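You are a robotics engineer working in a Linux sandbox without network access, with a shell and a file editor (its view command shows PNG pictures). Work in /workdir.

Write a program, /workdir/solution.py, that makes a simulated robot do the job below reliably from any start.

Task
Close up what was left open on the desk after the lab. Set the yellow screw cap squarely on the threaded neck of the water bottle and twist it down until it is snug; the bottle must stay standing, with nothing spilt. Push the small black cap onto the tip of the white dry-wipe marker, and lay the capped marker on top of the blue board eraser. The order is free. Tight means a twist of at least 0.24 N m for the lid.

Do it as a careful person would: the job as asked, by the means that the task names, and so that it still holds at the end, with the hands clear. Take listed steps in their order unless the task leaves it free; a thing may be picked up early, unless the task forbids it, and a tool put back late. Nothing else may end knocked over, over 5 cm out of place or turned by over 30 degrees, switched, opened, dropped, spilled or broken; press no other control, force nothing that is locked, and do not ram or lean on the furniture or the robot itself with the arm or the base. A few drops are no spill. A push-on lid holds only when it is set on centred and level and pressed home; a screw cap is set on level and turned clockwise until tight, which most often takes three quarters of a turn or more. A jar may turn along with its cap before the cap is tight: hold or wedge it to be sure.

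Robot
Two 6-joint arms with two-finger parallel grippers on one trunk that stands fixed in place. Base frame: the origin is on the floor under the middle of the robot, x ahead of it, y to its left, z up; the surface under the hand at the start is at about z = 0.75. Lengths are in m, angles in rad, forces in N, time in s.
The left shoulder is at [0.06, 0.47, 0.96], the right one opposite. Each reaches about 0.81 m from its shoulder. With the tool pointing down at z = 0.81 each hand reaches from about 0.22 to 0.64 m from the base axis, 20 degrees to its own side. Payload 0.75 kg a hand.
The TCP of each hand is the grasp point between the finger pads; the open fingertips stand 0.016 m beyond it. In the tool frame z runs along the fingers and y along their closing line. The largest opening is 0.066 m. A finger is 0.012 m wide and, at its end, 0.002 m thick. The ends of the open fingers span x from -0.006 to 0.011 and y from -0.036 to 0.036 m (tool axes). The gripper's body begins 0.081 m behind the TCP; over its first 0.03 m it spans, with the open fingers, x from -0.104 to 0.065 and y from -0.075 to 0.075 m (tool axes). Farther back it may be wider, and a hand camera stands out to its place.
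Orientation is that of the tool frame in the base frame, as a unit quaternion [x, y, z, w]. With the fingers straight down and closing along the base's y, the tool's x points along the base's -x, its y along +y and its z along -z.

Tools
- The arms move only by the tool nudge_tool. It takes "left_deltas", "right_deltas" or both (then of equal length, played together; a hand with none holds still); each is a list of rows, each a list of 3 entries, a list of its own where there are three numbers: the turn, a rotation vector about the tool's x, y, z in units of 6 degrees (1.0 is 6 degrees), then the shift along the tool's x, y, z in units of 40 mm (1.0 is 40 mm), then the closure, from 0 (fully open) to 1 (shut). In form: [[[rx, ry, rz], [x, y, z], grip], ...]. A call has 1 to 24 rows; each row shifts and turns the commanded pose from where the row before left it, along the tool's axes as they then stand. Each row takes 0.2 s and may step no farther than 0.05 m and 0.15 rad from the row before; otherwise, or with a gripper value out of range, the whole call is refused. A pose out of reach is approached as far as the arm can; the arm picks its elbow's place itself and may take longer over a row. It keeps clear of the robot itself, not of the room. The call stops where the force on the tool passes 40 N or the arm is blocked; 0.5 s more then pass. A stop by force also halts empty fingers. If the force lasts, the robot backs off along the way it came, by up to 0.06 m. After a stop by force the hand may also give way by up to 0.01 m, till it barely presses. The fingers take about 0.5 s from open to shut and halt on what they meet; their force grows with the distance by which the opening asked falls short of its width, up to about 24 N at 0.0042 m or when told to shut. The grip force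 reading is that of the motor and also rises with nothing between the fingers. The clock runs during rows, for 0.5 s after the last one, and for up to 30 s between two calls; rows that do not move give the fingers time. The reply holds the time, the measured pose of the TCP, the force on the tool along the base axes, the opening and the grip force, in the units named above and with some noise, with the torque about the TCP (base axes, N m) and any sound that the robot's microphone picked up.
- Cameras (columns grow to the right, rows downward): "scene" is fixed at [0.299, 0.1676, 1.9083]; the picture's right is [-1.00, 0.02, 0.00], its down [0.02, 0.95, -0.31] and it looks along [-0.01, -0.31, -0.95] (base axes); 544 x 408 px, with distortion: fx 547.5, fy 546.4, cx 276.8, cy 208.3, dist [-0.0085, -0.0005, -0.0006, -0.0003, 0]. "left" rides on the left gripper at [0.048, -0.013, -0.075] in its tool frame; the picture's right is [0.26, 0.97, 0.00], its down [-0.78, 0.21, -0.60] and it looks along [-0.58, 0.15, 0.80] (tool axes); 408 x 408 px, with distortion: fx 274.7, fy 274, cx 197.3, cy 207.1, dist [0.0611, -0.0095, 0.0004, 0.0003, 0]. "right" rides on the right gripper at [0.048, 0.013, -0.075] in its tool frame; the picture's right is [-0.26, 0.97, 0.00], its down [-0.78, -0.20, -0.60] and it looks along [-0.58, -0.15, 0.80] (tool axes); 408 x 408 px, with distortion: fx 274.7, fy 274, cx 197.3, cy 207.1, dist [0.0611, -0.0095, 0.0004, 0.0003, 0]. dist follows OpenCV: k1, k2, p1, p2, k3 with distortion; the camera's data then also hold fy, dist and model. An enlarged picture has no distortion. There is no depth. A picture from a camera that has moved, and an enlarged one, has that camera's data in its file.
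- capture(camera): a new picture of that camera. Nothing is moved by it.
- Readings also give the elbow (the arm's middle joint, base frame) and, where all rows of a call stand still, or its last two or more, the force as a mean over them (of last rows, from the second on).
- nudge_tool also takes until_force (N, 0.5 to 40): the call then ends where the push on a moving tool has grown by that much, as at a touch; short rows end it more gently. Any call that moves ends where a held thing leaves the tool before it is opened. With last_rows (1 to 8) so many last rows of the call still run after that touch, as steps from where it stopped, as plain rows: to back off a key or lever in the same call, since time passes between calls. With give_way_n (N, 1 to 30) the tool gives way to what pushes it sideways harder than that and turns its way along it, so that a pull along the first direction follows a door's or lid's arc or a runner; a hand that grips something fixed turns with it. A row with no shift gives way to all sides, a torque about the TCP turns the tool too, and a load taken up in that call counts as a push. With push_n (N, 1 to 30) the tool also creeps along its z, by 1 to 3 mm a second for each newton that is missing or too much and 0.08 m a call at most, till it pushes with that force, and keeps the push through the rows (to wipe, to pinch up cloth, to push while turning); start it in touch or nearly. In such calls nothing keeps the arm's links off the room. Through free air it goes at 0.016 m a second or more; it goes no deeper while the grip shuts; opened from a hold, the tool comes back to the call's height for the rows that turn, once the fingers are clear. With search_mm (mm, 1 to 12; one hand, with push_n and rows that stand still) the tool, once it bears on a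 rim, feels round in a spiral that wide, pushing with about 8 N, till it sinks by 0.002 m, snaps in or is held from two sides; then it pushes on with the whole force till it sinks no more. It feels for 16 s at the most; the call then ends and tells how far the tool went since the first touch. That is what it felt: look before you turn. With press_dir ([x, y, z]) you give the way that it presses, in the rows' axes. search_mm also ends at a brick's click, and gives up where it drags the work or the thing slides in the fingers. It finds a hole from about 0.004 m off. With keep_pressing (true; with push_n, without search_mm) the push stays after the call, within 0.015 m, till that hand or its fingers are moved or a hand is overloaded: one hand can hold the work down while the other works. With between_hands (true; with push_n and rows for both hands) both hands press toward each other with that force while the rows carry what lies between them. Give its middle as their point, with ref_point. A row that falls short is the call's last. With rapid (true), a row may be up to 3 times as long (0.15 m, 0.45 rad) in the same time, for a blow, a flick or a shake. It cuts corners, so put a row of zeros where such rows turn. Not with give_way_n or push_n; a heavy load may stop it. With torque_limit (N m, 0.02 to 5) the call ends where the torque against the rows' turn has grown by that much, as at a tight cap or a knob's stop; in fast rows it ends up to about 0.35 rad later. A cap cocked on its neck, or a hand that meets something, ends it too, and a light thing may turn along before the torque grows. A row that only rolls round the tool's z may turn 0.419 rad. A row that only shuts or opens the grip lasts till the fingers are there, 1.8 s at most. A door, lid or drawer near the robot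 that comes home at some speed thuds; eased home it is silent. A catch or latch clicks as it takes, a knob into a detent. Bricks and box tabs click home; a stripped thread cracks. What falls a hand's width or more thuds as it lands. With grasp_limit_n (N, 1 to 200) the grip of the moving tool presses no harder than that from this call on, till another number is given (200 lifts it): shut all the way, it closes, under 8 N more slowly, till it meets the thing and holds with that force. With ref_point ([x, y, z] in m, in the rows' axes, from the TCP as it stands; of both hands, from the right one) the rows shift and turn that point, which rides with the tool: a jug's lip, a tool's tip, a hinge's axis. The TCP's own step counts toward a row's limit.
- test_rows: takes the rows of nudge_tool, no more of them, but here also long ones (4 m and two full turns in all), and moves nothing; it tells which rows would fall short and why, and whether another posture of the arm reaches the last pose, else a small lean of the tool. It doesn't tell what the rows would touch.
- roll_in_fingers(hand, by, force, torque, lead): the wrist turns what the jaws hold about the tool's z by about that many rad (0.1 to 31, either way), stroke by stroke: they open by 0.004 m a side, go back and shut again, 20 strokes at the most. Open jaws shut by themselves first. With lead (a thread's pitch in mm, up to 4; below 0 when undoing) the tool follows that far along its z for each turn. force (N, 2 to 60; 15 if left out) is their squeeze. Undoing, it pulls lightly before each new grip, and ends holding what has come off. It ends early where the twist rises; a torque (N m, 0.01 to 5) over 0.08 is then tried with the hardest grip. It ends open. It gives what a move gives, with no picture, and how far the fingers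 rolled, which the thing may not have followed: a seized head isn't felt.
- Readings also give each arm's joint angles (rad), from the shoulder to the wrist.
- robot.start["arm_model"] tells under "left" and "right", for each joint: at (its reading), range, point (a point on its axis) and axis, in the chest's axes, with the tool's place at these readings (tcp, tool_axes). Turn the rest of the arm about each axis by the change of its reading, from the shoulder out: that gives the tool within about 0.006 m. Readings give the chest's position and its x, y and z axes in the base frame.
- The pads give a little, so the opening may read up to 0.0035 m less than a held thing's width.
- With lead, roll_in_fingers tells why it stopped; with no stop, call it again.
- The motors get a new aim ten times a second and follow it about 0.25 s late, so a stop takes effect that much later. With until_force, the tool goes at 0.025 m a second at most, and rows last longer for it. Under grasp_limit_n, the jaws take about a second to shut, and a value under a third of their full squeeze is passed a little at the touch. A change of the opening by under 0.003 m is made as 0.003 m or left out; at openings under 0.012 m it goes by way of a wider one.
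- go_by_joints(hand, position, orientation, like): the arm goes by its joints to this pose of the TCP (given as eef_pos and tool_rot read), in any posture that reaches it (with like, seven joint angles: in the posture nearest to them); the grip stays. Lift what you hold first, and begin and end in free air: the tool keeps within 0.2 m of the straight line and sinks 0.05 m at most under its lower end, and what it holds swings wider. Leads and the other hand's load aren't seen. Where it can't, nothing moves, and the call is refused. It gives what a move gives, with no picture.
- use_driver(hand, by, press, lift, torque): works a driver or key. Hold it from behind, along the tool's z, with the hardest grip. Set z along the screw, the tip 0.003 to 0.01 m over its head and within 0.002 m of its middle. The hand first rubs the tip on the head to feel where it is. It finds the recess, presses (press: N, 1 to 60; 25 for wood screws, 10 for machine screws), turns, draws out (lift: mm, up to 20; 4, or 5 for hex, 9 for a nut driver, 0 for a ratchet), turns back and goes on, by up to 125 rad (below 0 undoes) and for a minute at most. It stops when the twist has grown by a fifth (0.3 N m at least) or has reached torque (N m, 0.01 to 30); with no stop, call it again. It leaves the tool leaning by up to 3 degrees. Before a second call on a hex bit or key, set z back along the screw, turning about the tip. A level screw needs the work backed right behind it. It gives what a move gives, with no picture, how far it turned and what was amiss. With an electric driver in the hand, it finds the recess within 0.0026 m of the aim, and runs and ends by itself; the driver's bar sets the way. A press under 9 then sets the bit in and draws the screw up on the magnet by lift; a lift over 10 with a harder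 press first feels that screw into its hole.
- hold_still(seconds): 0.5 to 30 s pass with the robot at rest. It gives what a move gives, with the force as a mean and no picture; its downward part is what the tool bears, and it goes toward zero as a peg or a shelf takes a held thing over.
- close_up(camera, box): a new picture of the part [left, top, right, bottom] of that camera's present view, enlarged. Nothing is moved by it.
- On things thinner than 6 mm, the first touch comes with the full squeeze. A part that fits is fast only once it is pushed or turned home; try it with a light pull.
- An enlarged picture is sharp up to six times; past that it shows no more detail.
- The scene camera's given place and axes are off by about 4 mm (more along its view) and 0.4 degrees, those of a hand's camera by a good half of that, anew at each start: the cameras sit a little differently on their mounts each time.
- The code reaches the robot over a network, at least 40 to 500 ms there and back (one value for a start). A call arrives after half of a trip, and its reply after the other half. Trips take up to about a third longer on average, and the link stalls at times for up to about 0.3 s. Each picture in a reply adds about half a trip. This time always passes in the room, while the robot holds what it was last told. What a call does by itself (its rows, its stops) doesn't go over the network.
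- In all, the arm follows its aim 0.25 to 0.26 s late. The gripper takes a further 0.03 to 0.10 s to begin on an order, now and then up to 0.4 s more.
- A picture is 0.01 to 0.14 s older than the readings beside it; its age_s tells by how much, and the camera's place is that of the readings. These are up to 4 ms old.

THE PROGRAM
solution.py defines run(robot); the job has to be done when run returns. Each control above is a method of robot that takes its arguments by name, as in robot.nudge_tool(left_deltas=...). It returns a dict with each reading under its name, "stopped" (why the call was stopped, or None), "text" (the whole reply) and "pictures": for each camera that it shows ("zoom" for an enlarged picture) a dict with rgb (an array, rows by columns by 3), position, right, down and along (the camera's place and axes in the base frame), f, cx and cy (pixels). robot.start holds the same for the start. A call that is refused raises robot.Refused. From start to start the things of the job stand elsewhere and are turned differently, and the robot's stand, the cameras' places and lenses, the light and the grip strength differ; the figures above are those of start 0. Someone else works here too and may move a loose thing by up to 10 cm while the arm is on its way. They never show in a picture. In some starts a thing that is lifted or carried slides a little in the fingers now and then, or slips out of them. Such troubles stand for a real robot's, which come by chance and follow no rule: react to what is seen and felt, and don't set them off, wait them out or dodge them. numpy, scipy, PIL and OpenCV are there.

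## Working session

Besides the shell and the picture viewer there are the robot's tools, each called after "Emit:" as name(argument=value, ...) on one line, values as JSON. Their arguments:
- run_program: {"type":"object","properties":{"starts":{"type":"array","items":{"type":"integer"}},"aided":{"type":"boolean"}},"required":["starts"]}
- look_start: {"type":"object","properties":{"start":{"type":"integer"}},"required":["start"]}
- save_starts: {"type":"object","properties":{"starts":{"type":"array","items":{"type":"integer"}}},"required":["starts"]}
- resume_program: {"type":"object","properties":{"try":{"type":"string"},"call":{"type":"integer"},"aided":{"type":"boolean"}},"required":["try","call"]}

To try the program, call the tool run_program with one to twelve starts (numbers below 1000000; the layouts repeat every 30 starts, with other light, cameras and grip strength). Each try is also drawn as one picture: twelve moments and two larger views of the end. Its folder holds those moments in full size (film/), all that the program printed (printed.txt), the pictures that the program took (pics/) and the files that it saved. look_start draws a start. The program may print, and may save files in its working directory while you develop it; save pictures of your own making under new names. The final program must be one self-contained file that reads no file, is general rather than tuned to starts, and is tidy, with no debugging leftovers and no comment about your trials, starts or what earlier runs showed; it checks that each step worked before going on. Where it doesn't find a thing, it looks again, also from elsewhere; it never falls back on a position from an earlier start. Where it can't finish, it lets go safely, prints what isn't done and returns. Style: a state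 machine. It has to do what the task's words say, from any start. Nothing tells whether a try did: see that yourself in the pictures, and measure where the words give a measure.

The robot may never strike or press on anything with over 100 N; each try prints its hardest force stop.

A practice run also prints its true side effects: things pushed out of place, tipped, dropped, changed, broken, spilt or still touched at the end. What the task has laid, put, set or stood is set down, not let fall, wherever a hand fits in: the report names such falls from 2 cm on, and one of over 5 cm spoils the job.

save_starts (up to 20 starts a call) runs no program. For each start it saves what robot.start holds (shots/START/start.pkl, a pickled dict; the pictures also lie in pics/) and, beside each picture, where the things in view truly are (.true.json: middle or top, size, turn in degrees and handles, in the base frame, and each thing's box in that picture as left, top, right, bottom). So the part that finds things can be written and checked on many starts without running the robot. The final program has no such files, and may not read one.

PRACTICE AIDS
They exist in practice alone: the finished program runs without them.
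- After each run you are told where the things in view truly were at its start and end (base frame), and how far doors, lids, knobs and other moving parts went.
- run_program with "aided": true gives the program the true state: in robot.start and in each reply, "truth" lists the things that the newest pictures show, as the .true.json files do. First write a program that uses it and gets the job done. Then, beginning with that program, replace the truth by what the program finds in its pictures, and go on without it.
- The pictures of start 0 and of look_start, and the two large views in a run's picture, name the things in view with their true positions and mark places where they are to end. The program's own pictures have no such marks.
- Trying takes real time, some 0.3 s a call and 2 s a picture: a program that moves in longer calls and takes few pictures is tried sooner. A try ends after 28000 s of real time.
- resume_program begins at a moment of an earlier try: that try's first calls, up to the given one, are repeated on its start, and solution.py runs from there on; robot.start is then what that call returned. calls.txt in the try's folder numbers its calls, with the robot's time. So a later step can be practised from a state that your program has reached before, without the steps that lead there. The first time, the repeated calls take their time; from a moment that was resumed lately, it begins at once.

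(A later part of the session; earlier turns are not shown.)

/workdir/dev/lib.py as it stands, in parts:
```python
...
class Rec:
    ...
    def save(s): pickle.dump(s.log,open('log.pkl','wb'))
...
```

View /workdir/dev/o.png

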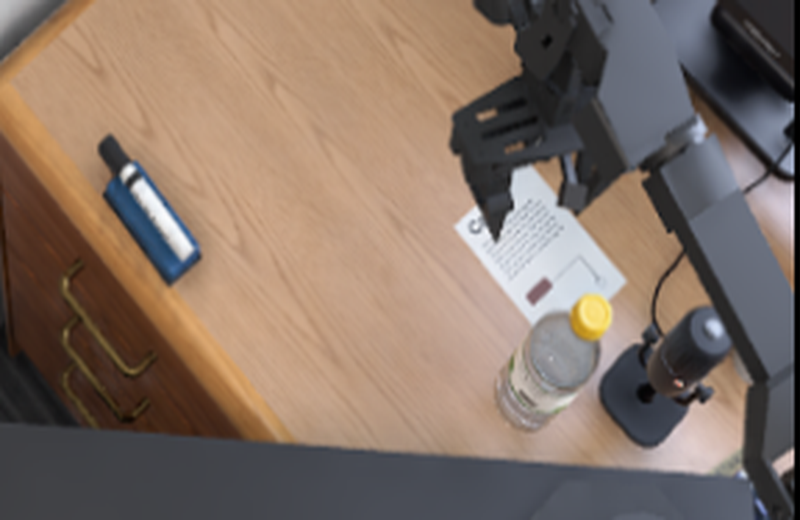

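Emit:
run_program(starts=[722,725,726,728,729,731,732,734,736])

```text
start 722: the program ran to its end; ended at 559 s after 441 calls; force stops 0; side effects: none; picture: runs/051_start722/film.png
truly, at the start (base frame, m): dry-wipe marker middle [0.541, -0.073, 0.758], turned -45.0 degrees; board eraser middle [0.463, -0.254, 0.764], turned -98.0 degrees; water bottle middle [0.318, -0.365, 0.856], turned 115.0 degrees; microphone mute key middle [0.264, -0.539, 0.925], slid to -0.0 (shut 0.0, open 0.002); microphone head middle [0.264, -0.539, 0.87], turned to -0.0 degrees (shut 0.0, open 35.0); lid middle [0.241, -0.311, 0.756], turned -45.0 degrees
truly, at the end (base frame, m): dry-wipe marker middle [0.461, -0.246, 0.788], turned -5.0 degrees; board eraser middle [0.462, -0.254, 0.764], turned -98.0 degrees; water bottle middle [0.321, -0.367, 0.856], turned 111.0 degrees; lid middle [0.321, -0.367, 0.96], turned 70.0 degrees; microphone mute key middle [0.264, -0.539, 0.925], slid to -0.0 (shut 0.0, open 0.002); microphone head middle [0.264, -0.539, 0.87], turned to -0.0 degrees (shut 0.0, open 35.0); kit leaflet middle [0.386, -0.442, 0.751], its own corners [[0.296, -0.453, 0.75], [0.366, -0.531, 0.751], [0.476, -0.432, 0.75], [0.406, -0.354, 0.75]], 100% lying open; desk microphone middle [0.264, -0.539, 0.8], turned -45.0 degrees; marker cap middle [0.468, -0.191, 0.789], turned 82.0 degrees; phone home key middle [0.504, -0.433, 0.761], slid to -0.0 (shut 0.0, open 0.002); monitor screen middle [0.565, -0.657, 1.033], turned to -0.0 degrees (shut 0.0, open 15.0)
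truly, parts that move: microphone mute key slides from 0 (shut) to 2 (open) mm: -0 at the start, -0 to -0 on the way, -0 at the end; microphone head turns from 0 (shut) to 35 (open) degrees: -0 at the start, -0 to -0 on the way, -0 at the end; monitor screen turns from 0 (shut) to 15 (open) degrees: -0 at the start, -0 to -0 on the way, -0 at the end; phone home key slides from 0 (shut) to 2 (open) mm: -0 at the start, -0 to -0 on the way, -0 at the end; top right desk drawer slides from 0 (shut) to 400 (open) mm: 0 at the start, 0 to 0 on the way, 0 at the end; top left desk drawer slides from 0 (shut) to 400 (open) mm: 0 at the start, 0 to 0 on the way, 0 at the end; blue car rear right wheel turns from 0 (shut) to 360 (open) degrees: 2.1 at the start, 2.1 to 2.1 on the way, 2.1 at the end; middle left desk drawer slides from 0 (shut) to 400 (open) mm: 0 at the start, 0 to 0 on the way, 0 at the end

start 725: the program ran to its end; ended at 562 s after 491 calls; force stops 0; side effects: none; picture: runs/051_start725/film.png
truly, at the start (base frame, m): dry-wipe marker middle [0.576, -0.108, 0.758], turned -45.0 degrees; board eraser middle [0.317, -0.208, 0.764], turned -30.0 degrees; water bottle middle [0.402, -0.335, 0.856], turned -14.0 degrees; microphone mute key middle [0.299, -0.575, 0.925], slid to -0.0 (shut 0.0, open 0.002); microphone head middle [0.299, -0.575, 0.87], turned to -0.0 degrees (shut 0.0, open 35.0); lid middle [0.276, -0.346, 0.756], turned -45.0 degrees
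truly, at the end (base frame, m): dry-wipe marker middle [0.31, -0.198, 0.787], turned 61.0 degrees; board eraser middle [0.317, -0.208, 0.764], turned -30.0 degrees; water bottle middle [0.4, -0.336, 0.856], turned -15.0 degrees; lid middle [0.4, -0.336, 0.96], turned -150.0 degrees; microphone mute key middle [0.299, -0.575, 0.925], slid to -0.0 (shut 0.0, open 0.002); microphone head middle [0.299, -0.575, 0.87], turned to -0.0 degrees (shut 0.0, open 35.0); marker cap middle [0.261, -0.172, 0.787], turned -120.0 degrees; kit leaflet middle [0.422, -0.478, 0.751], its own corners [[0.332, -0.488, 0.75], [0.402, -0.566, 0.751], [0.512, -0.467, 0.75], [0.441, -0.389, 0.75]], 100% lying open; desk microphone middle [0.299, -0.575, 0.8], turned -45.0 degrees
truly, parts that move: microphone mute key slides from 0 (shut) to 2 (open) mm: -0 at the start, -0 to -0 on the way, -0 at the end; microphone head turns from 0 (shut) to 35 (open) degrees: -0 at the start, -0 to -0 on the way, -0 at the end; monitor screen turns from 0 (shut) to 15 (open) degrees: -0 at the start, -0 to -0 on the way, -0 at the end; phone home key slides from 0 (shut) to 2 (open) mm: -0 at the start, -0 to -0 on the way, -0 at the end; top right desk drawer slides from 0 (shut) to 400 (open) mm: 0 at the start, 0 to 0 on the way, 0 at the end; blue car rear right wheel turns from 0 (shut) to 360 (open) degrees: 2.1 at the start, 2.1 to 2.1 on the way, 2.1 at the end; top left desk drawer slides from 0 (shut) to 400 (open) mm: 0 at the start, 0 to 0 on the way, 0 at the end; middle left desk drawer slides from 0 (shut) to 400 (open) mm: 0 at the start, 0 to 0 on the way, 0 at the end

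start 726: the program ran to its end; ended at 525 s after 477 calls; force stops 0; side effects: none; picture: runs/051_start726/film.png
truly, at the start (base frame, m): dry-wipe marker middle [0.541, -0.073, 0.758], turned -45.0 degrees; board eraser middle [0.462, -0.257, 0.764], turned -30.0 degrees; water bottle middle [0.366, -0.3, 0.856], turned -138.0 degrees; microphone mute key middle [0.264, -0.54, 0.925], slid to -0.0 (shut 0.0, open 0.002); microphone head middle [0.264, -0.54, 0.87], turned to -0.0 degrees (shut 0.0, open 35.0); lid middle [0.24, -0.311, 0.756], turned -45.0 degrees; kit leaflet middle [0.386, -0.443, 0.751], its own corners [[0.296, -0.453, 0.75], [0.366, -0.531, 0.751], [0.476, -0.432, 0.75], [0.406, -0.354, 0.75]], 100% lying open; desk microphone middle [0.264, -0.54, 0.8], turned -45.0 degrees; marker cap middle [0.383, -0.128, 0.767], turned -45.0 degrees; phone home key middle [0.503, -0.433, 0.761], slid to -0.0 (shut 0.0, open 0.002); monitor screen middle [0.565, -0.657, 1.033], turned to -0.0 degrees (shut 0.0, open 15.0); pen middle [0.534, -0.489, 0.765], turned -42.0 degrees; microphone cord middle [0.398, -0.617, 0.781]
truly, at the end (base frame, m): dry-wipe marker middle [0.47, -0.265, 0.787], turned -120.0 degrees; board eraser middle [0.462, -0.257, 0.764], turned -30.0 degrees; water bottle middle [0.366, -0.299, 0.856], turned -139.0 degrees; lid middle [0.366, -0.299, 0.96], turned 71.0 degrees; microphone mute key middle [0.264, -0.54, 0.925], slid to -0.0 (shut 0.0, open 0.002); microphone head middle [0.264, -0.54, 0.87], turned to -0.0 degrees (shut 0.0, open 35.0); kit leaflet middle [0.386, -0.443, 0.751], its own corners [[0.296, -0.453, 0.75], [0.366, -0.531, 0.751], [0.476, -0.432, 0.75], [0.406, -0.354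, 0.75]], 100% lying open; desk microphone middle [0.264, -0.54, 0.8], turned -45.0 degrees; marker cap middle [0.517, -0.294, 0.787], turned -120.0 degrees; phone home key middle [0.503, -0.433, 0.761], slid to -0.0 (shut 0.0, open 0.002); monitor screen middle [0.565, -0.657, 1.033], turned to -0.0 degrees (shut 0.0, open 15.0)
truly, parts that move: microphone mute key slides from 0 (shut) to 2 (open) mm: -0 at the start, -0 to -0 on the way, -0 at the end; microphone head turns from 0 (shut) to 35 (open) degrees: -0 at the start, -0 to -0 on the way, -0 at the end; phone home key slides from 0 (shut) to 2 (open) mm: -0 at the start, -0 to -0 on the way, -0 at the end; monitor screen turns from 0 (shut) to 15 (open) degrees: -0 at the start, -0 to -0 on the way, -0 at the end; top left desk drawer slides from 0 (shut) to 400 (open) mm: 0 at the start, 0 to 0 on the way, 0 at the end; blue car rear right wheel turns from 0 (shut) to 360 (open) degrees: 2.1 at the start, 2.1 to 2.1 on the way, 2.1 at the end; middle left desk drawer slides from 0 (shut) to 400 (open) mm: 0 at the start, 0 to 0 on the way, 0 at the end; top right desk drawer slides from 0 (shut) to 400 (open) mm: 0 at the start, 0 to 0 on the way, 0 at the end

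start 728: the program ran to its end; ended at 569 s after 466 calls; force stops 0; side effects: none; picture: runs/051_start728/film.png
truly, at the start (base frame, m): dry-wipe marker middle [0.541, -0.073, 0.758], turned -45.0 degrees; board eraser middle [0.457, -0.197, 0.764], turned -58.0 degrees; water bottle middle [0.301, -0.366, 0.856], turned 139.0 degrees; microphone mute key middle [0.264, -0.54, 0.925], slid to -0.0 (shut 0.0, open 0.002); microphone head middle [0.264, -0.54, 0.87], turned to -0.0 degrees (shut 0.0, open 35.0); lid middle [0.24, -0.311, 0.756], turned -45.0 degrees; desk microphone middle [0.264, -0.54, 0.8], turned -45.0 degrees; kit leaflet middle [0.386, -0.443, 0.751], its own corners [[0.296, -0.453, 0.75], [0.366, -0.531, 0.751], [0.476, -0.432, 0.75], [0.406, -0.354, 0.75]], 100% lying open; monitor screen middle [0.565, -0.657, 1.033], turned to -0.0 degrees (shut 0.0, open 15.0); phone home key middle [0.503, -0.433, 0.761], slid to -0.0 (shut 0.0, open 0.002); microphone cord middle [0.398, -0.617, 0.781]; blue car rear right wheel middle [0.185, -0.628, 0.756], turned to 2.1 degrees (shut 0.0, open 360.0); marker cap middle [0.383, -0.128, 0.767], turned -45.0 degrees; white bottle cap middle [0.301, -0.654, 0.76], turned -45.0 degrees; pen middle [0.534, -0.489, 0.765], turned -42.0 degrees; blue toy car middle [0.172, -0.649, 0.762], turned -146.0 degrees
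truly, at the end (base frame, m): dry-wipe marker middle [0.444, -0.193, 0.787], turned 33.0 degrees; board eraser middle [0.457, -0.197, 0.764], turned -58.0 degrees; water bottle middle [0.306, -0.365, 0.856], turned 141.0 degrees; lid middle [0.306, -0.365, 0.96], turned 76.0 degrees; microphone mute key middle [0.264, -0.54, 0.925], slid to -0.0 (shut 0.0, open 0.002); microphone head middle [0.264, -0.54, 0.87], turned to -0.0 degrees (shut 0.0, open 35.0); kit leaflet middle [0.386, -0.443, 0.751], its own corners [[0.296, -0.453, 0.75], [0.366, -0.531, 0.751], [0.476, -0.432, 0.75], [0.406, -0.354, 0.75]], 100% lying open; marker cap middle [0.415, -0.146, 0.787], turned 33.0 degrees; desk microphone middle [0.264, -0.54, 0.8], turned -45.0 degrees; phone home key middle [0.503, -0.433, 0.761], slid to -0.0 (shut 0.0, open 0.002); monitor screen middle [0.565, -0.657, 1.033], turned to -0.0 degrees (shut 0.0, open 15.0)
truly, parts that move: microphone mute key slides from 0 (shut) to 2 (open) mm: -0 at the start, -0 to -0 on the way, -0 at the end; microphone head turns from 0 (shut) to 35 (open) degrees: -0 at the start, -0 to -0 on the way, -0 at the end; monitor screen turns from 0 (shut) to 15 (open) degrees: -0 at the start, -0 to -0 on the way, -0 at the end; phone home key slides from 0 (shut) to 2 (open) mm: -0 at the start, -0 to -0 on the way, -0 at the end; blue car rear right wheel turns from 0 (shut) to 360 (open) degrees: 2.1 at the start, 2.1 to 2.1 on the way, 2.1 at the end; top left desk drawer slides from 0 (shut) to 400 (open) mm: 0 at the start, 0 to 0 on the way, 0 at the end; middle left desk drawer slides from 0 (shut) to 400 (open) mm: 0 at the start, 0 to 0 on the way, 0 at the end
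lay_on_eraser: the marker is not where it was

start 729: the program ran to its end; ended at 505 s after 463 calls; force stops 0; side effects: none; picture: runs/051_start729/film.png
truly, at the start (base frame, m): dry-wipe marker middle [0.541, -0.073, 0.758], turned -45.0 degrees; board eraser middle [0.278, -0.207, 0.764], turned 167.0 degrees; water bottle middle [0.402, -0.24, 0.856], turned 32.0 degrees; microphone mute key middle [0.264, -0.539, 0.925], slid to -0.0 (shut 0.0, open 0.002); microphone head middle [0.264, -0.539, 0.87], turned to -0.0 degrees (shut 0.0, open 35.0); lid middle [0.241, -0.311, 0.756], turned -45.0 degrees
truly, at the end (base frame, m): dry-wipe marker middle [0.267, -0.203, 0.787], turned 78.0 degrees; board eraser middle [0.278, -0.207, 0.764], turned 167.0 degrees; water bottle middle [0.403, -0.238, 0.856], turned 31.0 degrees; lid middle [0.403, -0.238, 0.96], turned 59.0 degrees; microphone mute key middle [0.264, -0.539, 0.925], slid to -0.0 (shut 0.0, open 0.002); microphone head middle [0.264, -0.539, 0.87], turned to -0.0 degrees (shut 0.0, open 35.0); marker cap middle [0.213, -0.192, 0.789], turned -102.0 degrees; kit leaflet middle [0.386, -0.442, 0.751], its own corners [[0.296, -0.453, 0.75], [0.366, -0.531, 0.751], [0.476, -0.432, 0.75], [0.406, -0.354, 0.75]], 100% lying open; desk microphone middle [0.264, -0.539, 0.8], turned -45.0 degrees; phone home key middle [0.504, -0.433, 0.761], slid to -0.0 (shut 0.0, open 0.002)
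truly, parts that move: microphone mute key slides from 0 (shut) to 2 (open) mm: -0 at the start, -0 to -0 on the way, -0 at the end; microphone head turns from 0 (shut) to 35 (open) degrees: -0 at the start, -0 to -0 on the way, -0 at the end; monitor screen turns from 0 (shut) to 15 (open) degrees: -0 at the start, -0 to -0 on the way, -0 at the end; phone home key slides from 0 (shut) to 2 (open) mm: -0 at the start, -0 to -0 on the way, -0 at the end; top left desk drawer slides from 0 (shut) to 400 (open) mm: 0 at the start, 0 to 0 on the way, 0 at the end; blue car rear right wheel turns from 0 (shut) to 360 (open) degrees: 2.1 at the start, 2.1 to 2.1 on the way, 2.1 at the end; middle left desk drawer slides from 0 (shut) to 400 (open) mm: 0 at the start, 0 to 0 on the way, 0 at the end

start 731: the program ran to its end; ended at 921 s after 492 calls; force stops 0; side effects: none; picture: runs/051_start731/film.png
truly, at the start (base frame, m): dry-wipe marker middle [0.541, -0.073, 0.758], turned -45.0 degrees; board eraser middle [0.435, -0.175, 0.764], turned 59.0 degrees; water bottle middle [0.459, -0.31, 0.856], turned 25.0 degrees; microphone mute key middle [0.264, -0.54, 0.925], slid to -0.0 (shut 0.0, open 0.002); microphone head middle [0.264, -0.54, 0.87], turned to -0.0 degrees (shut 0.0, open 35.0); lid middle [0.24, -0.311, 0.756], turned -45.0 degrees; kit leaflet middle [0.386, -0.443, 0.751], its own corners [[0.296, -0.453, 0.75], [0.366, -0.531, 0.751], [0.476, -0.432, 0.75], [0.406, -0.354, 0.75]], 100% lying open; monitor screen middle [0.565, -0.657, 1.033], turned to -0.0 degrees (shut 0.0, open 15.0); desk microphone middle [0.264, -0.54, 0.8], turned -45.0 degrees; phone home key middle [0.503, -0.433, 0.761], slid to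 -0.0 (shut 0.0, open 0.002); marker cap middle [0.383, -0.128, 0.767], turned -45.0 degrees; pen middle [0.534, -0.489, 0.765], turned -42.0 degrees; microphone cord middle [0.398, -0.617, 0.781]; mobile phone middle [0.55, -0.479, 0.755], turned -45.0 degrees
truly, at the end (base frame, m): dry-wipe marker middle [0.34, -0.289, 0.811], turned -138.0 degrees; board eraser middle [0.435, -0.175, 0.764], turned 59.0 degrees; water bottle middle [0.459, -0.31, 0.856], turned 25.0 degrees; microphone mute key middle [0.264, -0.54, 0.925], slid to -0.0 (shut 0.0, open 0.002); microphone head middle [0.264, -0.54, 0.87], turned to -0.0 degrees (shut 0.0, open 35.0); lid middle [0.24, -0.311, 0.756], turned -45.0 degrees; kit leaflet middle [0.386, -0.443, 0.751], its own corners [[0.296, -0.453, 0.75], [0.366, -0.531, 0.751], [0.476, -0.432, 0.75], [0.406, -0.354, 0.75]], 100% lying open; desk microphone middle [0.264, -0.54, 0.8], turned -45.0 degrees; marker cap middle [0.383, -0.128, 0.767], turned -45.0 degrees; monitor screen middle [0.565, -0.657, 1.033], turned to -0.0 degrees (shut 0.0, open 15.0)
truly, parts that move: microphone mute key slides from 0 (shut) to 2 (open) mm: -0 at the start, -0 to -0 on the way, -0 at the end; microphone head turns from 0 (shut) to 35 (open) degrees: -0 at the start, -0 to -0 on the way, -0 at the end; monitor screen turns from 0 (shut) to 15 (open) degrees: -0 at the start, -0 to -0 on the way, -0 at the end; phone home key slides from 0 (shut) to 2 (open) mm: -0 at the start, -0 to -0 on the way, -0 at the end; top left desk drawer slides from 0 (shut) to 400 (open) mm: 0 at the start, 0 to 0 on the way, 0 at the end; blue car rear right wheel turns from 0 (shut) to 360 (open) degrees: 2.1 at the start, 2.1 to 2.1 on the way, 2.1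 at the end; middle left desk drawer slides from 0 (shut) to 400 (open) mm: 0 at the start, 0 to 0 on the way, 0 at the end
set_cap_on: the marker cap is not where it was
set_cap_on: the marker cap is not where it was
set_cap_on: the marker cap is not where it was
set_cap_on: the marker cap is not where it was
set_cap_on: the marker cap is not where it was
set_cap_on: the marker cap is not where it was
set_cap_on: the marker cap is not where it was
set_cap_on: the marker cap is not where it was
set_cap_on: the marker cap is not where it was
set_cap_on: the marker cap is not where it was
set_cap_on: the marker cap is not where it was
set_cap_on: the marker cap is not where it was
set_cap_on: the marker cap is not where it was
set_cap_on: the marker cap is not where it was
set_cap_on: the marker cap is not where it was
set_cap_on: the marker cap is not where it was
set_cap_on: the marker cap is not where it was
Not done: the marker's cap is not pressed home
Not done: the marker does not lie on the eraser
Not done: the bottle's cap is not tight

start 732: the program ran to its end; ended at 569 s after 530 calls; force stops 0; side effects: none; picture: runs/051_start732/film.png
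truly, at the start (base frame, m): dry-wipe marker middle [0.541, -0.073, 0.758], turned -45.0 degrees; board eraser middle [0.412, -0.214, 0.764], turned -55.0 degrees; water bottle middle [0.325, -0.288, 0.856], turned -4.0 degrees; microphone head middle [0.264, -0.54, 0.87], turned to -0.0 degrees (shut 0.0, open 35.0); lid middle [0.24, -0.311, 0.756], turned -45.0 degrees; kit leaflet middle [0.386, -0.443, 0.751], its own corners [[0.296, -0.453, 0.75], [0.366, -0.531, 0.751], [0.476, -0.432, 0.75], [0.406, -0.354, 0.75]], 100% lying open; monitor screen middle [0.565, -0.657, 1.033], turned to -0.0 degrees (shut 0.0, open 15.0); phone home key middle [0.503, -0.433, 0.761], slid to -0.0 (shut 0.0, open 0.002); desk microphone middle [0.264, -0.54, 0.8], turned -45.0 degrees; marker cap middle [0.383, -0.128, 0.767], turned -45.0 degrees; pen middle [0.534, -0.489, 0.765], turned -42.0 degrees; microphone cord middle [0.398, -0.617, 0.781]; mobile phone middle [0.55, -0.479, 0.755], turned -45.0 degrees
truly, at the end (base frame, m): dry-wipe marker middle [0.404, -0.206, 0.787], turned 36.0 degrees; board eraser middle [0.412, -0.214, 0.764], turned -55.0 degrees; water bottle middle [0.325, -0.289, 0.856], turned -7.0 degrees; lid middle [0.325, -0.289, 0.96], turned 76.0 degrees; microphone mute key middle [0.264, -0.54, 0.925], slid to -0.0 (shut 0.0, open 0.002); microphone head middle [0.264, -0.54, 0.87], turned to -0.0 degrees (shut 0.0, open 35.0); marker cap middle [0.373, -0.16, 0.787], turned 35.0 degrees; kit leaflet middle [0.386, -0.443, 0.751], its own corners [[0.296, -0.453, 0.75], [0.366, -0.531, 0.751], [0.476, -0.432, 0.75], [0.406, -0.354, 0.75]], 100% lying open; desk microphone middle [0.264, -0.54, 0.8], turned -45.0 degrees; phone home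 key middle [0.503, -0.433, 0.761], slid to -0.0 (shut 0.0, open 0.002); monitor screen middle [0.565, -0.657, 1.033], turned to -0.0 degrees (shut 0.0, open 15.0)
truly, parts that move: microphone head turns from 0 (shut) to 35 (open) degrees: -0 at the start, -0 to -0 on the way, -0 at the end; monitor screen turns from 0 (shut) to 15 (open) degrees: -0 at the start, -0 to -0 on the way, -0 at the end; phone home key slides from 0 (shut) to 2 (open) mm: -0 at the start, -0 to -0 on the way, -0 at the end; top left desk drawer slides from 0 (shut) to 400 (open) mm: 0 at the start, 0 to 0 on the way, 0 at the end; middle left desk drawer slides from 0 (shut) to 400 (open) mm: 0 at the start, 0 to 0 on the way, 0 at the end; microphone mute key slides from 0 (shut) to 2 (open) mm: -0 at the start, -0 to -0 on the way, -0 at the end

start 734: the program ran to its end; ended at 489 s after 462 calls; force stops 0; side effects: none; picture: runs/051_start734/film.png
truly, at the start (base frame, m): dry-wipe marker middle [0.541, -0.073, 0.758], turned -45.0 degrees; board eraser middle [0.267, -0.196, 0.764], turned 3.0 degrees; water bottle middle [0.458, -0.33, 0.856], turned -97.0 degrees; microphone mute key middle [0.264, -0.54, 0.925], slid to -0.0 (shut 0.0, open 0.002); microphone head middle [0.264, -0.54, 0.87], turned to -0.0 degrees (shut 0.0, open 35.0); monitor screen middle [0.565, -0.657, 1.033], turned to -0.0 degrees (shut 0.0, open 15.0); desk microphone middle [0.264, -0.54, 0.8], turned -45.0 degrees; microphone cord middle [0.398, -0.617, 0.781]; kit leaflet middle [0.386, -0.443, 0.751], its own corners [[0.296, -0.453, 0.75], [0.366, -0.531, 0.751], [0.476, -0.432, 0.75], [0.406, -0.354, 0.75]], 100% lying open; white bottle cap middle [0.301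, -0.654, 0.76], turned -45.0 degrees; phone home key middle [0.503, -0.433, 0.761], slid to -0.0 (shut 0.0, open 0.002); pen middle [0.534, -0.489, 0.765], turned -42.0 degrees; paper scrap middle [0.38, -0.663, 0.751], its own corners [[0.349, -0.644, 0.751], [0.374, -0.698, 0.751], [0.41, -0.681, 0.751], [0.385, -0.627, 0.75]], 100% lying open; lid middle [0.24, -0.311, 0.756], turned -45.0 degrees; mobile phone middle [0.55, -0.479, 0.755], turned -45.0 degrees; blue toy car middle [0.172, -0.649, 0.762], turned -146.0 degrees
truly, at the end (base frame, m): dry-wipe marker middle [0.278, -0.195, 0.787], turned -82.0 degrees; board eraser middle [0.267, -0.196, 0.764], turned 3.0 degrees; water bottle middle [0.458, -0.33, 0.856], turned -97.0 degrees; lid middle [0.458, -0.33, 0.96], turned 57.0 degrees; microphone mute key middle [0.264, -0.54, 0.925], slid to -0.0 (shut 0.0, open 0.002); microphone head middle [0.264, -0.54, 0.87], turned to -0.0 degrees (shut 0.0, open 35.0); marker cap middle [0.334, -0.193, 0.787], turned -86.0 degrees; kit leaflet middle [0.386, -0.443, 0.751], its own corners [[0.296, -0.453, 0.75], [0.366, -0.531, 0.751], [0.476, -0.432, 0.75], [0.406, -0.354, 0.75]], 100% lying open; desk microphone middle [0.264, -0.54, 0.8], turned -45.0 degrees; phone home key middle [0.503, -0.433, 0.761], slid to -0.0 (shut 0.0, open 0.002); monitor screen middle [0.565, -0.657, 1.033], turned to -0.0 degrees (shut 0.0, open 15.0)
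truly, parts that move: microphone mute key slides from 0 (shut) to 2 (open) mm: -0 at the start, -0 to -0 on the way, -0 at the end; microphone head turns from 0 (shut) to 35 (open) degrees: -0 at the start, -0 to -0 on the way, -0 at the end; monitor screen turns from 0 (shut) to 15 (open) degrees: -0 at the start, -0 to -0 on the way, -0 at the end; phone home key slides from 0 (shut) to 2 (open) mm: -0 at the start, -0 to -0 on the way, -0 at the end; top left desk drawer slides from 0 (shut) to 400 (open) mm: 0 at the start, 0 to 0 on the way, 0 at the end; blue car rear right wheel turns from 0 (shut) to 360 (open) degrees: 2.1 at the start, 2.1 to 2.1 on the way, 2.1 at the end; middle left desk drawer slides from 0 (shut) to 400 (open) mm: 0 at the start, 0 to 0 on the way, 0 at the end

start 736: the program ran to its end; ended at 656 s after 589 calls; force stops 0; side effects: none; picture: runs/051_start736/film.png
truly, at the start (base frame, m): dry-wipe marker middle [0.541, -0.073, 0.758], turned -45.0 degrees; board eraser middle [0.314, -0.194, 0.764], turned 53.0 degrees; water bottle middle [0.452, -0.279, 0.856], turned 26.0 degrees; microphone mute key middle [0.264, -0.539, 0.925], slid to -0.0 (shut 0.0, open 0.002); microphone head middle [0.264, -0.539, 0.87], turned to -0.0 degrees (shut 0.0, open 35.0); lid middle [0.241, -0.311, 0.756], turned -45.0 degrees; marker cap middle [0.383, -0.128, 0.767], turned -45.0 degrees; kit leaflet middle [0.386, -0.442, 0.751], its own corners [[0.296, -0.453, 0.75], [0.366, -0.531, 0.751], [0.476, -0.432, 0.75], [0.406, -0.354, 0.75]], 100% lying open
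truly, at the end (base frame, m): dry-wipe marker middle [0.319, -0.183, 0.787], turned -34.0 degrees; board eraser middle [0.309, -0.189, 0.764], turned 56.0 degrees; water bottle middle [0.449, -0.28, 0.856], turned 24.0 degrees; lid middle [0.449, -0.28, 0.96], turned 40.0 degrees; microphone mute key middle [0.264, -0.539, 0.925], slid to -0.0 (shut 0.0, open 0.002); microphone head middle [0.264, -0.539, 0.87], turned to -0.0 degrees (shut 0.0, open 35.0); marker cap middle [0.351, -0.138, 0.787], turned -34.0 degrees; kit leaflet middle [0.386, -0.442, 0.751], its own corners [[0.296, -0.453, 0.75], [0.366, -0.531, 0.751], [0.476, -0.432, 0.75], [0.406, -0.354, 0.75]], 100% lying open; desk microphone middle [0.264, -0.539, 0.8], turned -45.0 degrees
truly, parts that move: microphone mute key slides from 0 (shut) to 2 (open) mm: -0 at the start, -0 to -0 on the way, -0 at the end; microphone head turns from 0 (shut) to 35 (open) degrees: -0 at the start, -0 to -0 on the way, -0 at the end; monitor screen turns from 0 (shut) to 15 (open) degrees: -0 at the start, -0 to -0 on the way, -0 at the end; phone home key slides from 0 (shut) to 2 (open) mm: -0 at the start, -0 to -0 on the way, -0 at the end; top left desk drawer slides from 0 (shut) to 400 (open) mm: 0 at the start, 0 to 0 on the way, 0 at the end; blue car rear right wheel turns from 0 (shut) to 360 (open) degrees: 2.1 at the start, 2.1 to 2.1 on the way, 2.1 at the end; middle left desk drawer slides from 0 (shut) to 400 (open) mm: 0 at the start, 0 to 0 on the way, 0 at the end
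lay_down: the marker is not where it was
```

View /workdir/runs/051_start731/film.png

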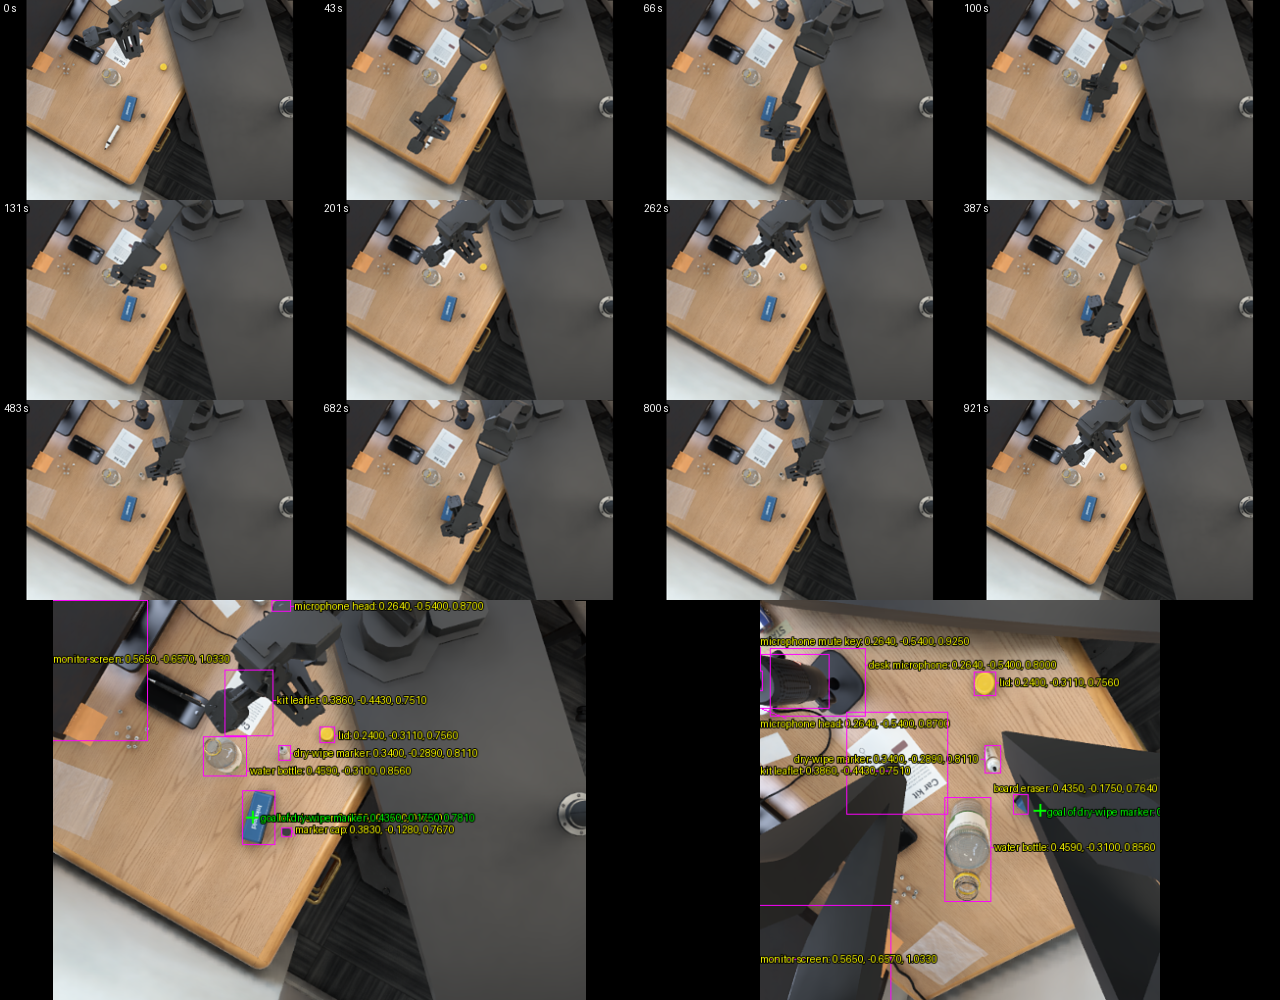

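```bash
cd /workdir && ls runs/051_start731/pics | grep png | sed -n 1,70p | tr '\n' ' '; sed -n 85,140p runs/051_start731/calls.txt | tr '\n' ';'
```

```text
000_left.png 000_right.png 000_scene.png 003_zoom.png 004_zoom.png 006_zoom.png 007_zoom.png 008_zoom.png 009_zoom.png 011_zoom.png 014_zoom.png 016_zoom.png 019_zoom.png 022_zoom.png 023_zoom.png 025_zoom.png 026_zoom.png 031_zoom.png 032_zoom.png 033_zoom.png 035_zoom.png 036_zoom.png 037_zoom.png 056_zoom.png 060_zoom.png 061_zoom.png 062_zoom.png 075_zoom.png 076_zoom.png 077_zoom.png 081_zoom.png 082_zoom.png 083_zoom.png 085_zoom.png 086_zoom.png 087_zoom.png 100_zoom.png 103_zoom.png 104_zoom.png 105_zoom.png 119_zoom.png 120_zoom.png 121_zoom.png 125_zoom.png 126_zoom.png 127_zoom.png 131_zoom.png 133_zoom.png 136_zoom.png 138_zoom.png 141_zoom.png 143_zoom.png 145_zoom.png 148_zoom.png 151_zoom.png 152_zoom.png 154_zoom.png 155_zoom.png 158_zoom.png 159_zoom.png 160_zoom.png 164_zoom.png 166_zoom.png 168_zoom.png 171_zoom.png 173_zoom.png 176_zoom.png 178_zoom.png 180_zoom.png 183_zoom.png 85 110.7 s nudge_tool;86 110.8 s close_up;87 111.0 s close_up;88 111.3 s close_up;89 114.1 s nudge_tool;90 115.1 s nudge_tool;91 116.1 s nudge_tool;92 117.1 s nudge_tool;93 118.1 s nudge_tool;94 119.3 s nudge_tool;95 120.6 s nudge_tool;96 121.8 s nudge_tool;97 124.0 s nudge_tool;98 125.9 s nudge_tool;99 130.0 s nudge_tool;100 130.2 s close_up;101 130.3 s close_up;102 130.8 s close_up;103 132.4 s nudge_tool;104 136.1 s nudge_tool;105 136.2 s close_up;106 136.3 s close_up;107 136.8 s close_up;108 140.6 s nudge_tool;109 141.9 s nudge_tool;110 142.1 s close_up;111 146.2 s nudge_tool;112 146.3 s close_up;113 150.0 s nudge_tool;114 150.1 s close_up;115 154.1 s nudge_tool;116 154.2 s close_up;117 164.8 s nudge_tool;118 164.8 s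 close_up;119 167.6 s nudge_tool;120 167.7 s close_up;121 170.8 s nudge_tool;122 170.9 s close_up;123 174.3 s nudge_tool;124 174.6 s close_up;125 187.6 s nudge_tool;126 187.8 s close_up;127 188.2 s close_up;128 191.2 s nudge_tool;129 191.3 s close_up;130 191.7 s close_up;131 193.4 s nudge_tool;132 196.4 s nudge_tool;133 196.5 s close_up;134 196.7 s close_up;135 197.2 s close_up;136 200.9 s nudge_tool;137 202.4 s nudge_tool;138 202.5 s close_up;139 206.7 s nudge_tool;140 206.8 s close_up;
```

```bash
cd /workdir && python - <<'E'
from PIL import Image, ImageDraw
ns=[36,37,125,126,127,154,155,158,159,160]
W=Image.new('RGB',(5*300,2*300))
for i,n in enumerate(ns):
    im=Image.open(f'runs/051_start731/pics/{n:03d}_zoom.png').convert('RGB').resize((300,300)); ImageDraw.Draw(im).text((5,5),str(n),fill='red'); W.paste(im,(i%5*300,i//5*300))
W.save('dev/o.png')
E
cat src/d_things.py | sed -n 1,330p
```

```text
# -------------------------------------------------------------------- things

def between(low, high):
    return lambda points, eye: (points[:, 2] >= low * MM - 1e-6) & (points[:, 2] <= high * MM + 1e-6)


def facing(points, eye):
    return points[:, :2] @ unit(eye[:2]) > -2 * MM


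def from_below(points, eye):
    return np.full(len(points), unit(eye)[2] < -0.45)


def beside_clip(points, eye):
    """The part of the marker cap's outline that its clip, which lies along y, never covers."""
    on_rim = np.abs(points[:, 2] - 17 * MM) > 15 * MM
    return points[:, 1] < np.where(on_rim, 8.5 * MM, 4.5 * MM)


def box(x, y, low, high):
    return np.array([[a * x, b * y, z] for a in (-1, 1) for b in (-1, 1) for z in (low, high)]) * MM


class Shape:
    """A thing's bulk, as (radius, z) pairs in millimetres, and the parts whose outlines show.

    With `stretch` it is not round but drawn out along x by so much to either side.
    `core` holds points that always show in the thing's own colour.
    """

    def __init__(self, profile, parts, stretch=0, core=None):
        self.radii, self.heights = np.array(profile, float).T * MM
        self.parts, self.stretch = parts, stretch * MM
        self.radius, self.length = self.radii[0], self.heights[-1]
        levels = np.linspace(0, self.length, int(self.length / 0.012) + 2)
        self.points = np.vstack([ring(np.interp(z, self.heights, self.radii), z, 12) for z in levels])
        self.core = np.outer(np.linspace(0.15, 0.8, 12) * self.length, UP) if core is None else core
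        if stretch:
            half_length, half_width, height = stretch + profile[0][0], profile[0][0], profile[-1][1]
            self.points = np.vstack([box(half_length * share, half_width, 0, height) for share in (1, 0.6, 0.2)])

    def gap(self, points):
        """The distance of points, in the thing's own frame, from its bulk; below 0 inside."""
        x, y, z = np.abs(points[:, 0]), np.abs(points[:, 1]), points[:, 2]
        across = np.maximum(x - self.stretch, y) if self.stretch else np.hypot(x, y)
        return corner_gap(across - np.interp(z, self.heights, self.radii), np.maximum(-z, z - self.length))


def corner_gap(a, b):
    return np.hypot(np.maximum(a, 0), np.maximum(b, 0)) + np.minimum(np.maximum(a, b), 0)


NECK_TOP, LID_SEAT = 0.213, 0.204
NIB_TOP, NOSE_TOP, CAP_SEAT = 0.123, 0.111, 0.1
LID_BODY, CAP_BODY = turned((15.7, 0), (15.35, 11.2), (14, 12.7)), turned((9.5, 0), (9.5, 34))
COLLAR = Outline(turned((15.4, 198.2), (16, 199.2), (15.4, 200.2)), yellow_edge, 0.12, facing)
BARREL = [Outline(turned((8, 0), (8.5, 3), (8.5, 21)), white_edge, 0.15, between(0, 20)),
          Outline(turned((8.7, 20), (8.7, 83)), white_edge, 0.15, between(21, 82)),
          Border(8.7, 83, -1, black_edge, 0.2)]
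NOSE = [Border(8.6, 92, 1, black_edge, 0.2), Outline(turned((8.5, 92), (8.5, 100)), white_edge, 0.15, between(93, 99)),
        Outline(turned((6, 101), (5.5, 113)), white_edge, 0.15, between(103, 112))]

LID = Shape([(15.7, 0), (15.7, 13)],
            [Outline(LID_BODY, yellow_edge, 0.12), Outline(turned((13.8, 0)), black_edge, 0.08, from_below)],
            core=turned((12, 6)))
CAP = Shape([(9.5, 0), (11, 8), (11, 34)], [Outline(CAP_BODY, black_edge, 0.12, beside_clip)])
BOTTLE = Shape([(32, 0), (32, 125), (27, 147), (14, 186), (16, 199), (14, 202), (14, 213)], [COLLAR],
               core=COLLAR.body)
CLOSED_BOTTLE = Shape([(32, 0), (32, 125), (27, 147), (14, 186), (16, 199), (16, 218)],
                      [Outline(LID_BODY + LID_SEAT * UP, yellow_edge, 0.12, between(208, 220)), COLLAR],
                      core=turned((8, 216)))
MARKER = Shape([(8.5, 0), (8.5, 99), (5.6, 101), (5.6, 113), (2.5, 123)], BARREL + NOSE)
CAPPED_MARKER = Shape([(8.5, 0), (8.5, 99), (11, 108), (11, 134)],
                      BARREL + NOSE[:1] + [Outline(CAP_BODY + CAP_SEAT * UP, black_edge, 0.12, between(103, 135))])
ERASER = Shape([(22.5, 0), (22.5, 28)],
               [Outline(np.vstack([box(54, 21.5, 0, 25), box(51, 19, 25, 28)]), black_edge, 0.15)],
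               stretch=32.5, core=np.vstack([box(x, 13, 26, 26) for x in (15, 30, 45)]))


class Thing:
    """A thing of the job; its pose has the origin in its foot and z along its axis."""

    def __init__(self, name, shape, colour, least_merit):
        self.name, self.shape, self.colour, self.least_merit = name, shape, colour, least_merit
        self.pose, self.alarms = None, 0

    def find(self, views, *shapes):
        """Takes the pose and the shape that match the views best; the pose is None if none does."""
        matches = [(self.least_merit, self.shape, None)]
        for shape in shapes or [self.shape]:
            for score, guess in guesses(shape, views) + [(0.6, self.pose)] * (self.pose is not None):
                fit = fit_resting(views, shape, guess, 5 * MM)
                matches.append((score * fit.agreed, shape, fit.pose))
        _, self.shape, self.pose = max(matches, key=lambda match: match[0])

    def gap(self, points):
        return self.shape.gap(self.pose.local(points))

    def share_in(self, view):
        """The share of its outline that a view shows."""
        edges = np.vstack([part.edges(view, self.pose)[0] for part in self.shape.parts])
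        return view.shows(self.pose.place(edges)).mean()

    def bareness(self, view):
        """The share of the thing's place at which the view shows bare wood instead."""
        points = self.pose.place(self.shape.core)
        colours = view.colours(points)
        return np.mean(view.shows(points) & is_wood(colours[None])[0] & (self.colour(colours, view.wood) < 0.2))

    def is_gone(self, view):
        return self.bareness(view) > (0.4 if self.shape is ERASER else 0.97)

    @property
    def middle(self):
        return self.pose.place(UP * self.shape.length / 2)

    @property
    def upright(self):
        return self.pose.axis[2] > 0.9

    @property
    def toppled(self):
        return self.pose is not None and not self.upright

    @property
    def lies(self):
        return abs(self.pose.axis[2]) < 0.9


def without(view, things):
    """The view, with these things marked as hiding what lies behind them."""
    view = copy.copy(view)
    for thing in things:
        view.hide(thing.pose.place(thing.shape.points), 2)
    return view


def standing(spot, angle=0.0):
    return Pose([spot[0], spot[1], DESK_Z], rot_z(angle))


def lying(shape, spot, angle, level=DESK_Z):
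    """The pose on its side, with the middle over `spot` and the axis toward `angle`."""
    middle = np.array([spot[0], spot[1], level + shape.radius])
    return Pose(middle - heading(angle) * shape.length / 2, frame(heading(angle), UP))


def reversed_pose(shape, pose):
    """The pose that fills the same place with the ends changed over."""
    return pose @ Pose(UP * shape.length, rot_y(np.pi))


def fit_resting(views, shape, guess, search):
    """Fits a thing that may have been shifted and turned on what it rests on."""
    middle = guess.place(UP * shape.length / 2)
    round_top = abs(guess.axis[2]) > 0.9 and not shape.stretch

    def pose_of(x):
        return Pose(middle + [x[0], x[1], 0], rot_z(x[2])) @ Pose(guess.p - middle, guess.R)

    return fit_outline(views, shape.parts, pose_of, np.array([search, search, 1e-4 if round_top else 0.1]), search)


# ------------------------------------------------------------ finding things

def is_yellow(rgb, wood):
    r, g, b = channels(rgb)
    return ((g - (r + b) / 2 - 2 * np.maximum(g - r, 0)) / (r + 20) - 0.025) / 0.06


def is_blue(rgb, wood):
    return (-redness(rgb) - 0.08) / 0.08


def is_black(rgb, wood):
    return (0.55 - channels(rgb).max(0) / wood[0]) / 0.15


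def is_white(rgb, wood):
    return (whiteness(rgb) - whiteness(wood) - 0.25) / 0.2


class Grid:
    """A grid over the part of the desk that the right hand works on."""

    CELL, ORIGIN, SIZE = 2 * MM, np.array([0.14, -0.56]), (290, 360)
    TO_METRES = np.array([[CELL, 0, ORIGIN[0]], [0, CELL, ORIGIN[1]], [0, 0, 1]])

    @classmethod
    def votes(cls, views, colour, z):
        """For each cell at this height, the share of the views that see the colour there."""
        total, weight = 0.0, 0.2
        for view in views:
            layers = np.dstack([np.clip(colour(view.rgb, view.wood), 0, 1) * ~view.hidden, ~view.hidden])
            seen = cv2.warpPerspective(layers.astype(np.float32), view.homography(z) @ cls.TO_METRES, cls.SIZE,
                                       flags=cv2.INTER_LINEAR | cv2.WARP_INVERSE_MAP)
            total, weight = total + seen[..., 0], weight + seen[..., 1]
        return total / weight

    @classmethod
    def read(cls, values, points):
        cells = np.round((np.atleast_2d(points)[:, :2] - cls.ORIGIN) / cls.CELL).astype(int)
        column, row = np.clip(cells, 0, np.array(cls.SIZE) - 1).T
        return values[row, column]

    @classmethod
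    def distances(cls, mask):
        """How far each cell lies within the mask."""
        return cv2.distanceTransform(mask.astype(np.uint8), cv2.DIST_L2, 5) * cls.CELL

    @classmethod
    def points(cls, z, every=1):
        """The cells' middles, row by row."""
        x, y = np.meshgrid(np.arange(0, cls.SIZE[0], every), np.arange(0, cls.SIZE[1], every))
        return np.stack([x.ravel(), y.ravel(), np.zeros(x.size)], -1) * cls.CELL + np.r_[cls.ORIGIN, z]

    @classmethod
    def peaks(cls, votes, length, width, hole=0, count=3):
        """The best places and angles for a patch of this size (mm); round if it has no length."""
        span = int(max(length, width) / 2 * MM / cls.CELL) + 8
        x, y = np.meshgrid(*[np.arange(-span, span + 1) * cls.CELL / MM] * 2)
        angles = np.arange(0, np.pi, np.pi / 24) if length else [0.0]
        scores = []
        for a in angles:
            u, v = np.abs(x * np.cos(a) + y * np.sin(a)), np.abs(y * np.cos(a) - x * np.sin(a))
            out = np.maximum(u - length / 2, v - width / 2) if length else np.hypot(x, y) - width / 2
            inside, around = (out < 0) & (np.hypot(x, y) >= hole / 2), (out > 4) & (out < 11)
            scores.append(cv2.filter2D(votes, -1, inside / inside.sum() - around / around.sum()))
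        best, which = np.max(scores, 0), np.argmax(scores, 0)
        for _ in range(count):
            row, column = np.unravel_index(best.argmax(), best.shape)
            if best[row, column] < 0.15:
                return
            yield best[row, column], cls.ORIGIN + cls.CELL * np.array([column, row]), angles[which[row, column]]
            cv2.circle(best, (int(column), int(row)), span, 0, -1)


def coverage(views, colour, points):
    """The share of the points' images that have the colour."""
    shares = [np.clip(colour(view.colours(points), view.wood), 0, 1)[view.shows(points)] for view in views]
    return np.concatenate(shares).sum() / max(1, sum(map(len, shares)))


def darkness(views, marker, z):
    """How much darker than its barrel a marker's side looks at this place along its axis."""
    contrasts = []
    for view in views:
        side = 8 * MM * unit(flat(marker.local(view.pose.p)))
        spot = marker.place([rot_z(a) @ side + (z + d) * UP for a in (-0.5, 0, 0.5) for d in (-MM, 0, MM)])
        barrel = marker.place(np.outer(np.linspace(0.01, 0.078, 12), UP) + side)
        if view.shows(spot).all():
            bright = np.max(lightness(view.colours(barrel))[view.shows(barrel)], initial=lightness(view.wood))
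            contrasts.append(bright - np.median(lightness(view.colours(spot))))
    return np.mean(contrasts) if contrasts else 0.0


def shows_band(view, marker):
    return view.shows(marker.place(turned((8.7, 76), (8.7, 99)))).all()


def band_contrast(views, marker):
    """How well a marker's black band, with white to both sides, is where this pose has it."""
    band, *beside = (darkness(views, marker, z) for z in (0.0875, 0.079, 0.096))
    return band - max(beside)


def guesses(shape, views):
    """Poses at which the views show the colour of a thing with this shape in its size, each with a score."""
    length, width = shape.length / MM, 2 * shape.radius / MM

    def peaks(colour, height, *patch):
        return Grid.peaks(Grid.votes(views, colour, DESK_Z + height * MM), *patch)

    def upright(*sought):
        return [(score, standing(spot, angle)) for score, spot, angle in peaks(*sought)]

    if shape is ERASER:
        return upright(is_blue, 22, 106, 43)
    if shape is BOTTLE:
        return upright(is_yellow, 199, 0, 33, 25)
    if shape is CLOSED_BOTTLE:
        return upright(is_yellow, 211, 0, 32)
    if shape in (LID, CAP):
        colour = is_yellow if shape is LID else is_black
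        found = upright(colour, length / 2, 0, width)
        if shape is LID:
            found += [(score, reversed_pose(shape, pose)) for score, pose in found]
        return found + [(score, lying(shape, spot, angle))
                        for score, spot, angle in peaks(colour, width / 2, length, width)]
    found = upright(is_white, 100, 0, width) if shape is MARKER else upright(is_black, 122, 0, 19)
    for level in (DESK_Z, DESK_Z + ERASER.length):
        for score, spot, angle in peaks(is_white, (level - DESK_Z) / MM + width / 2, 83, width):
            for way in (angle, angle + np.pi):
                pose = lying(shape, spot + heading(way)[:2] * (shape.length / 2 - 0.0415), way, level)
                band = max(band_contrast(views, pose.moved(slip * MM * pose.axis)) for slip in (-4, -2, 0, 2, 4))
                found.append((score * np.clip(0.3 + band, 0.2, 1), pose))
    return found


def end_on(shape, pose, eye):
    """How squarely an eye looks at a thing's top (1) or at its foot (-1)."""
    return unit(pose.local(eye) - UP * shape.length / 2)[2]


def by_mouth(view, shape, pose):
    """The cap's pose with its foot at the mouth, which shows as a dark hollow within a brighter rim."""
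    squareness, radius = end_on(shape, pose, view.pose.p), shape.radius / MM
    z = shape.length / MM * (squareness > 0)
    inside, rim = (pose.place(turned(*[(r, z) for r in radii]))
                   for radii in (np.linspace(0.3, 1, 3) * (radius - 4.7), [radius - 1.5]))
    if abs(squareness) < 0.4 or view.shows(inside).mean() < 0.7:
        return pose
    inside, rim = (np.log(view.colours(points)[view.shows(points), 1] + 5) for points in (inside, rim))
    hollow = np.median(rim) + np.median(inside) - 2 * np.percentile(inside, 5) > 0.5
    return reversed_pose(shape, pose) if hollow == (squareness > 0) else pose


def by_clip(view, cap):
    """An upright cap's pose with y toward the clip, whose end stands out and looks like the cap's top."""
    top, *around = (np.log(view.colours(cap.place(turned(circle))) + 15)
                    for circle in ((6, 34), (10.4, 32.3), (11, 32.3)))
    change = np.array(around) - np.median(top, 0)
    unlike = np.sum(np.linalg.norm(change, axis=-1) + 4 * np.abs(change[..., 0] - change[..., 2]), 0)
    unlike = unlike + np.roll(unlike, 1) + np.roll(unlike, -1)
    return Pose(cap.p, frame(cap.axis, cap.R @ ring(1, 0)[np.argmin(unlike)]))
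```

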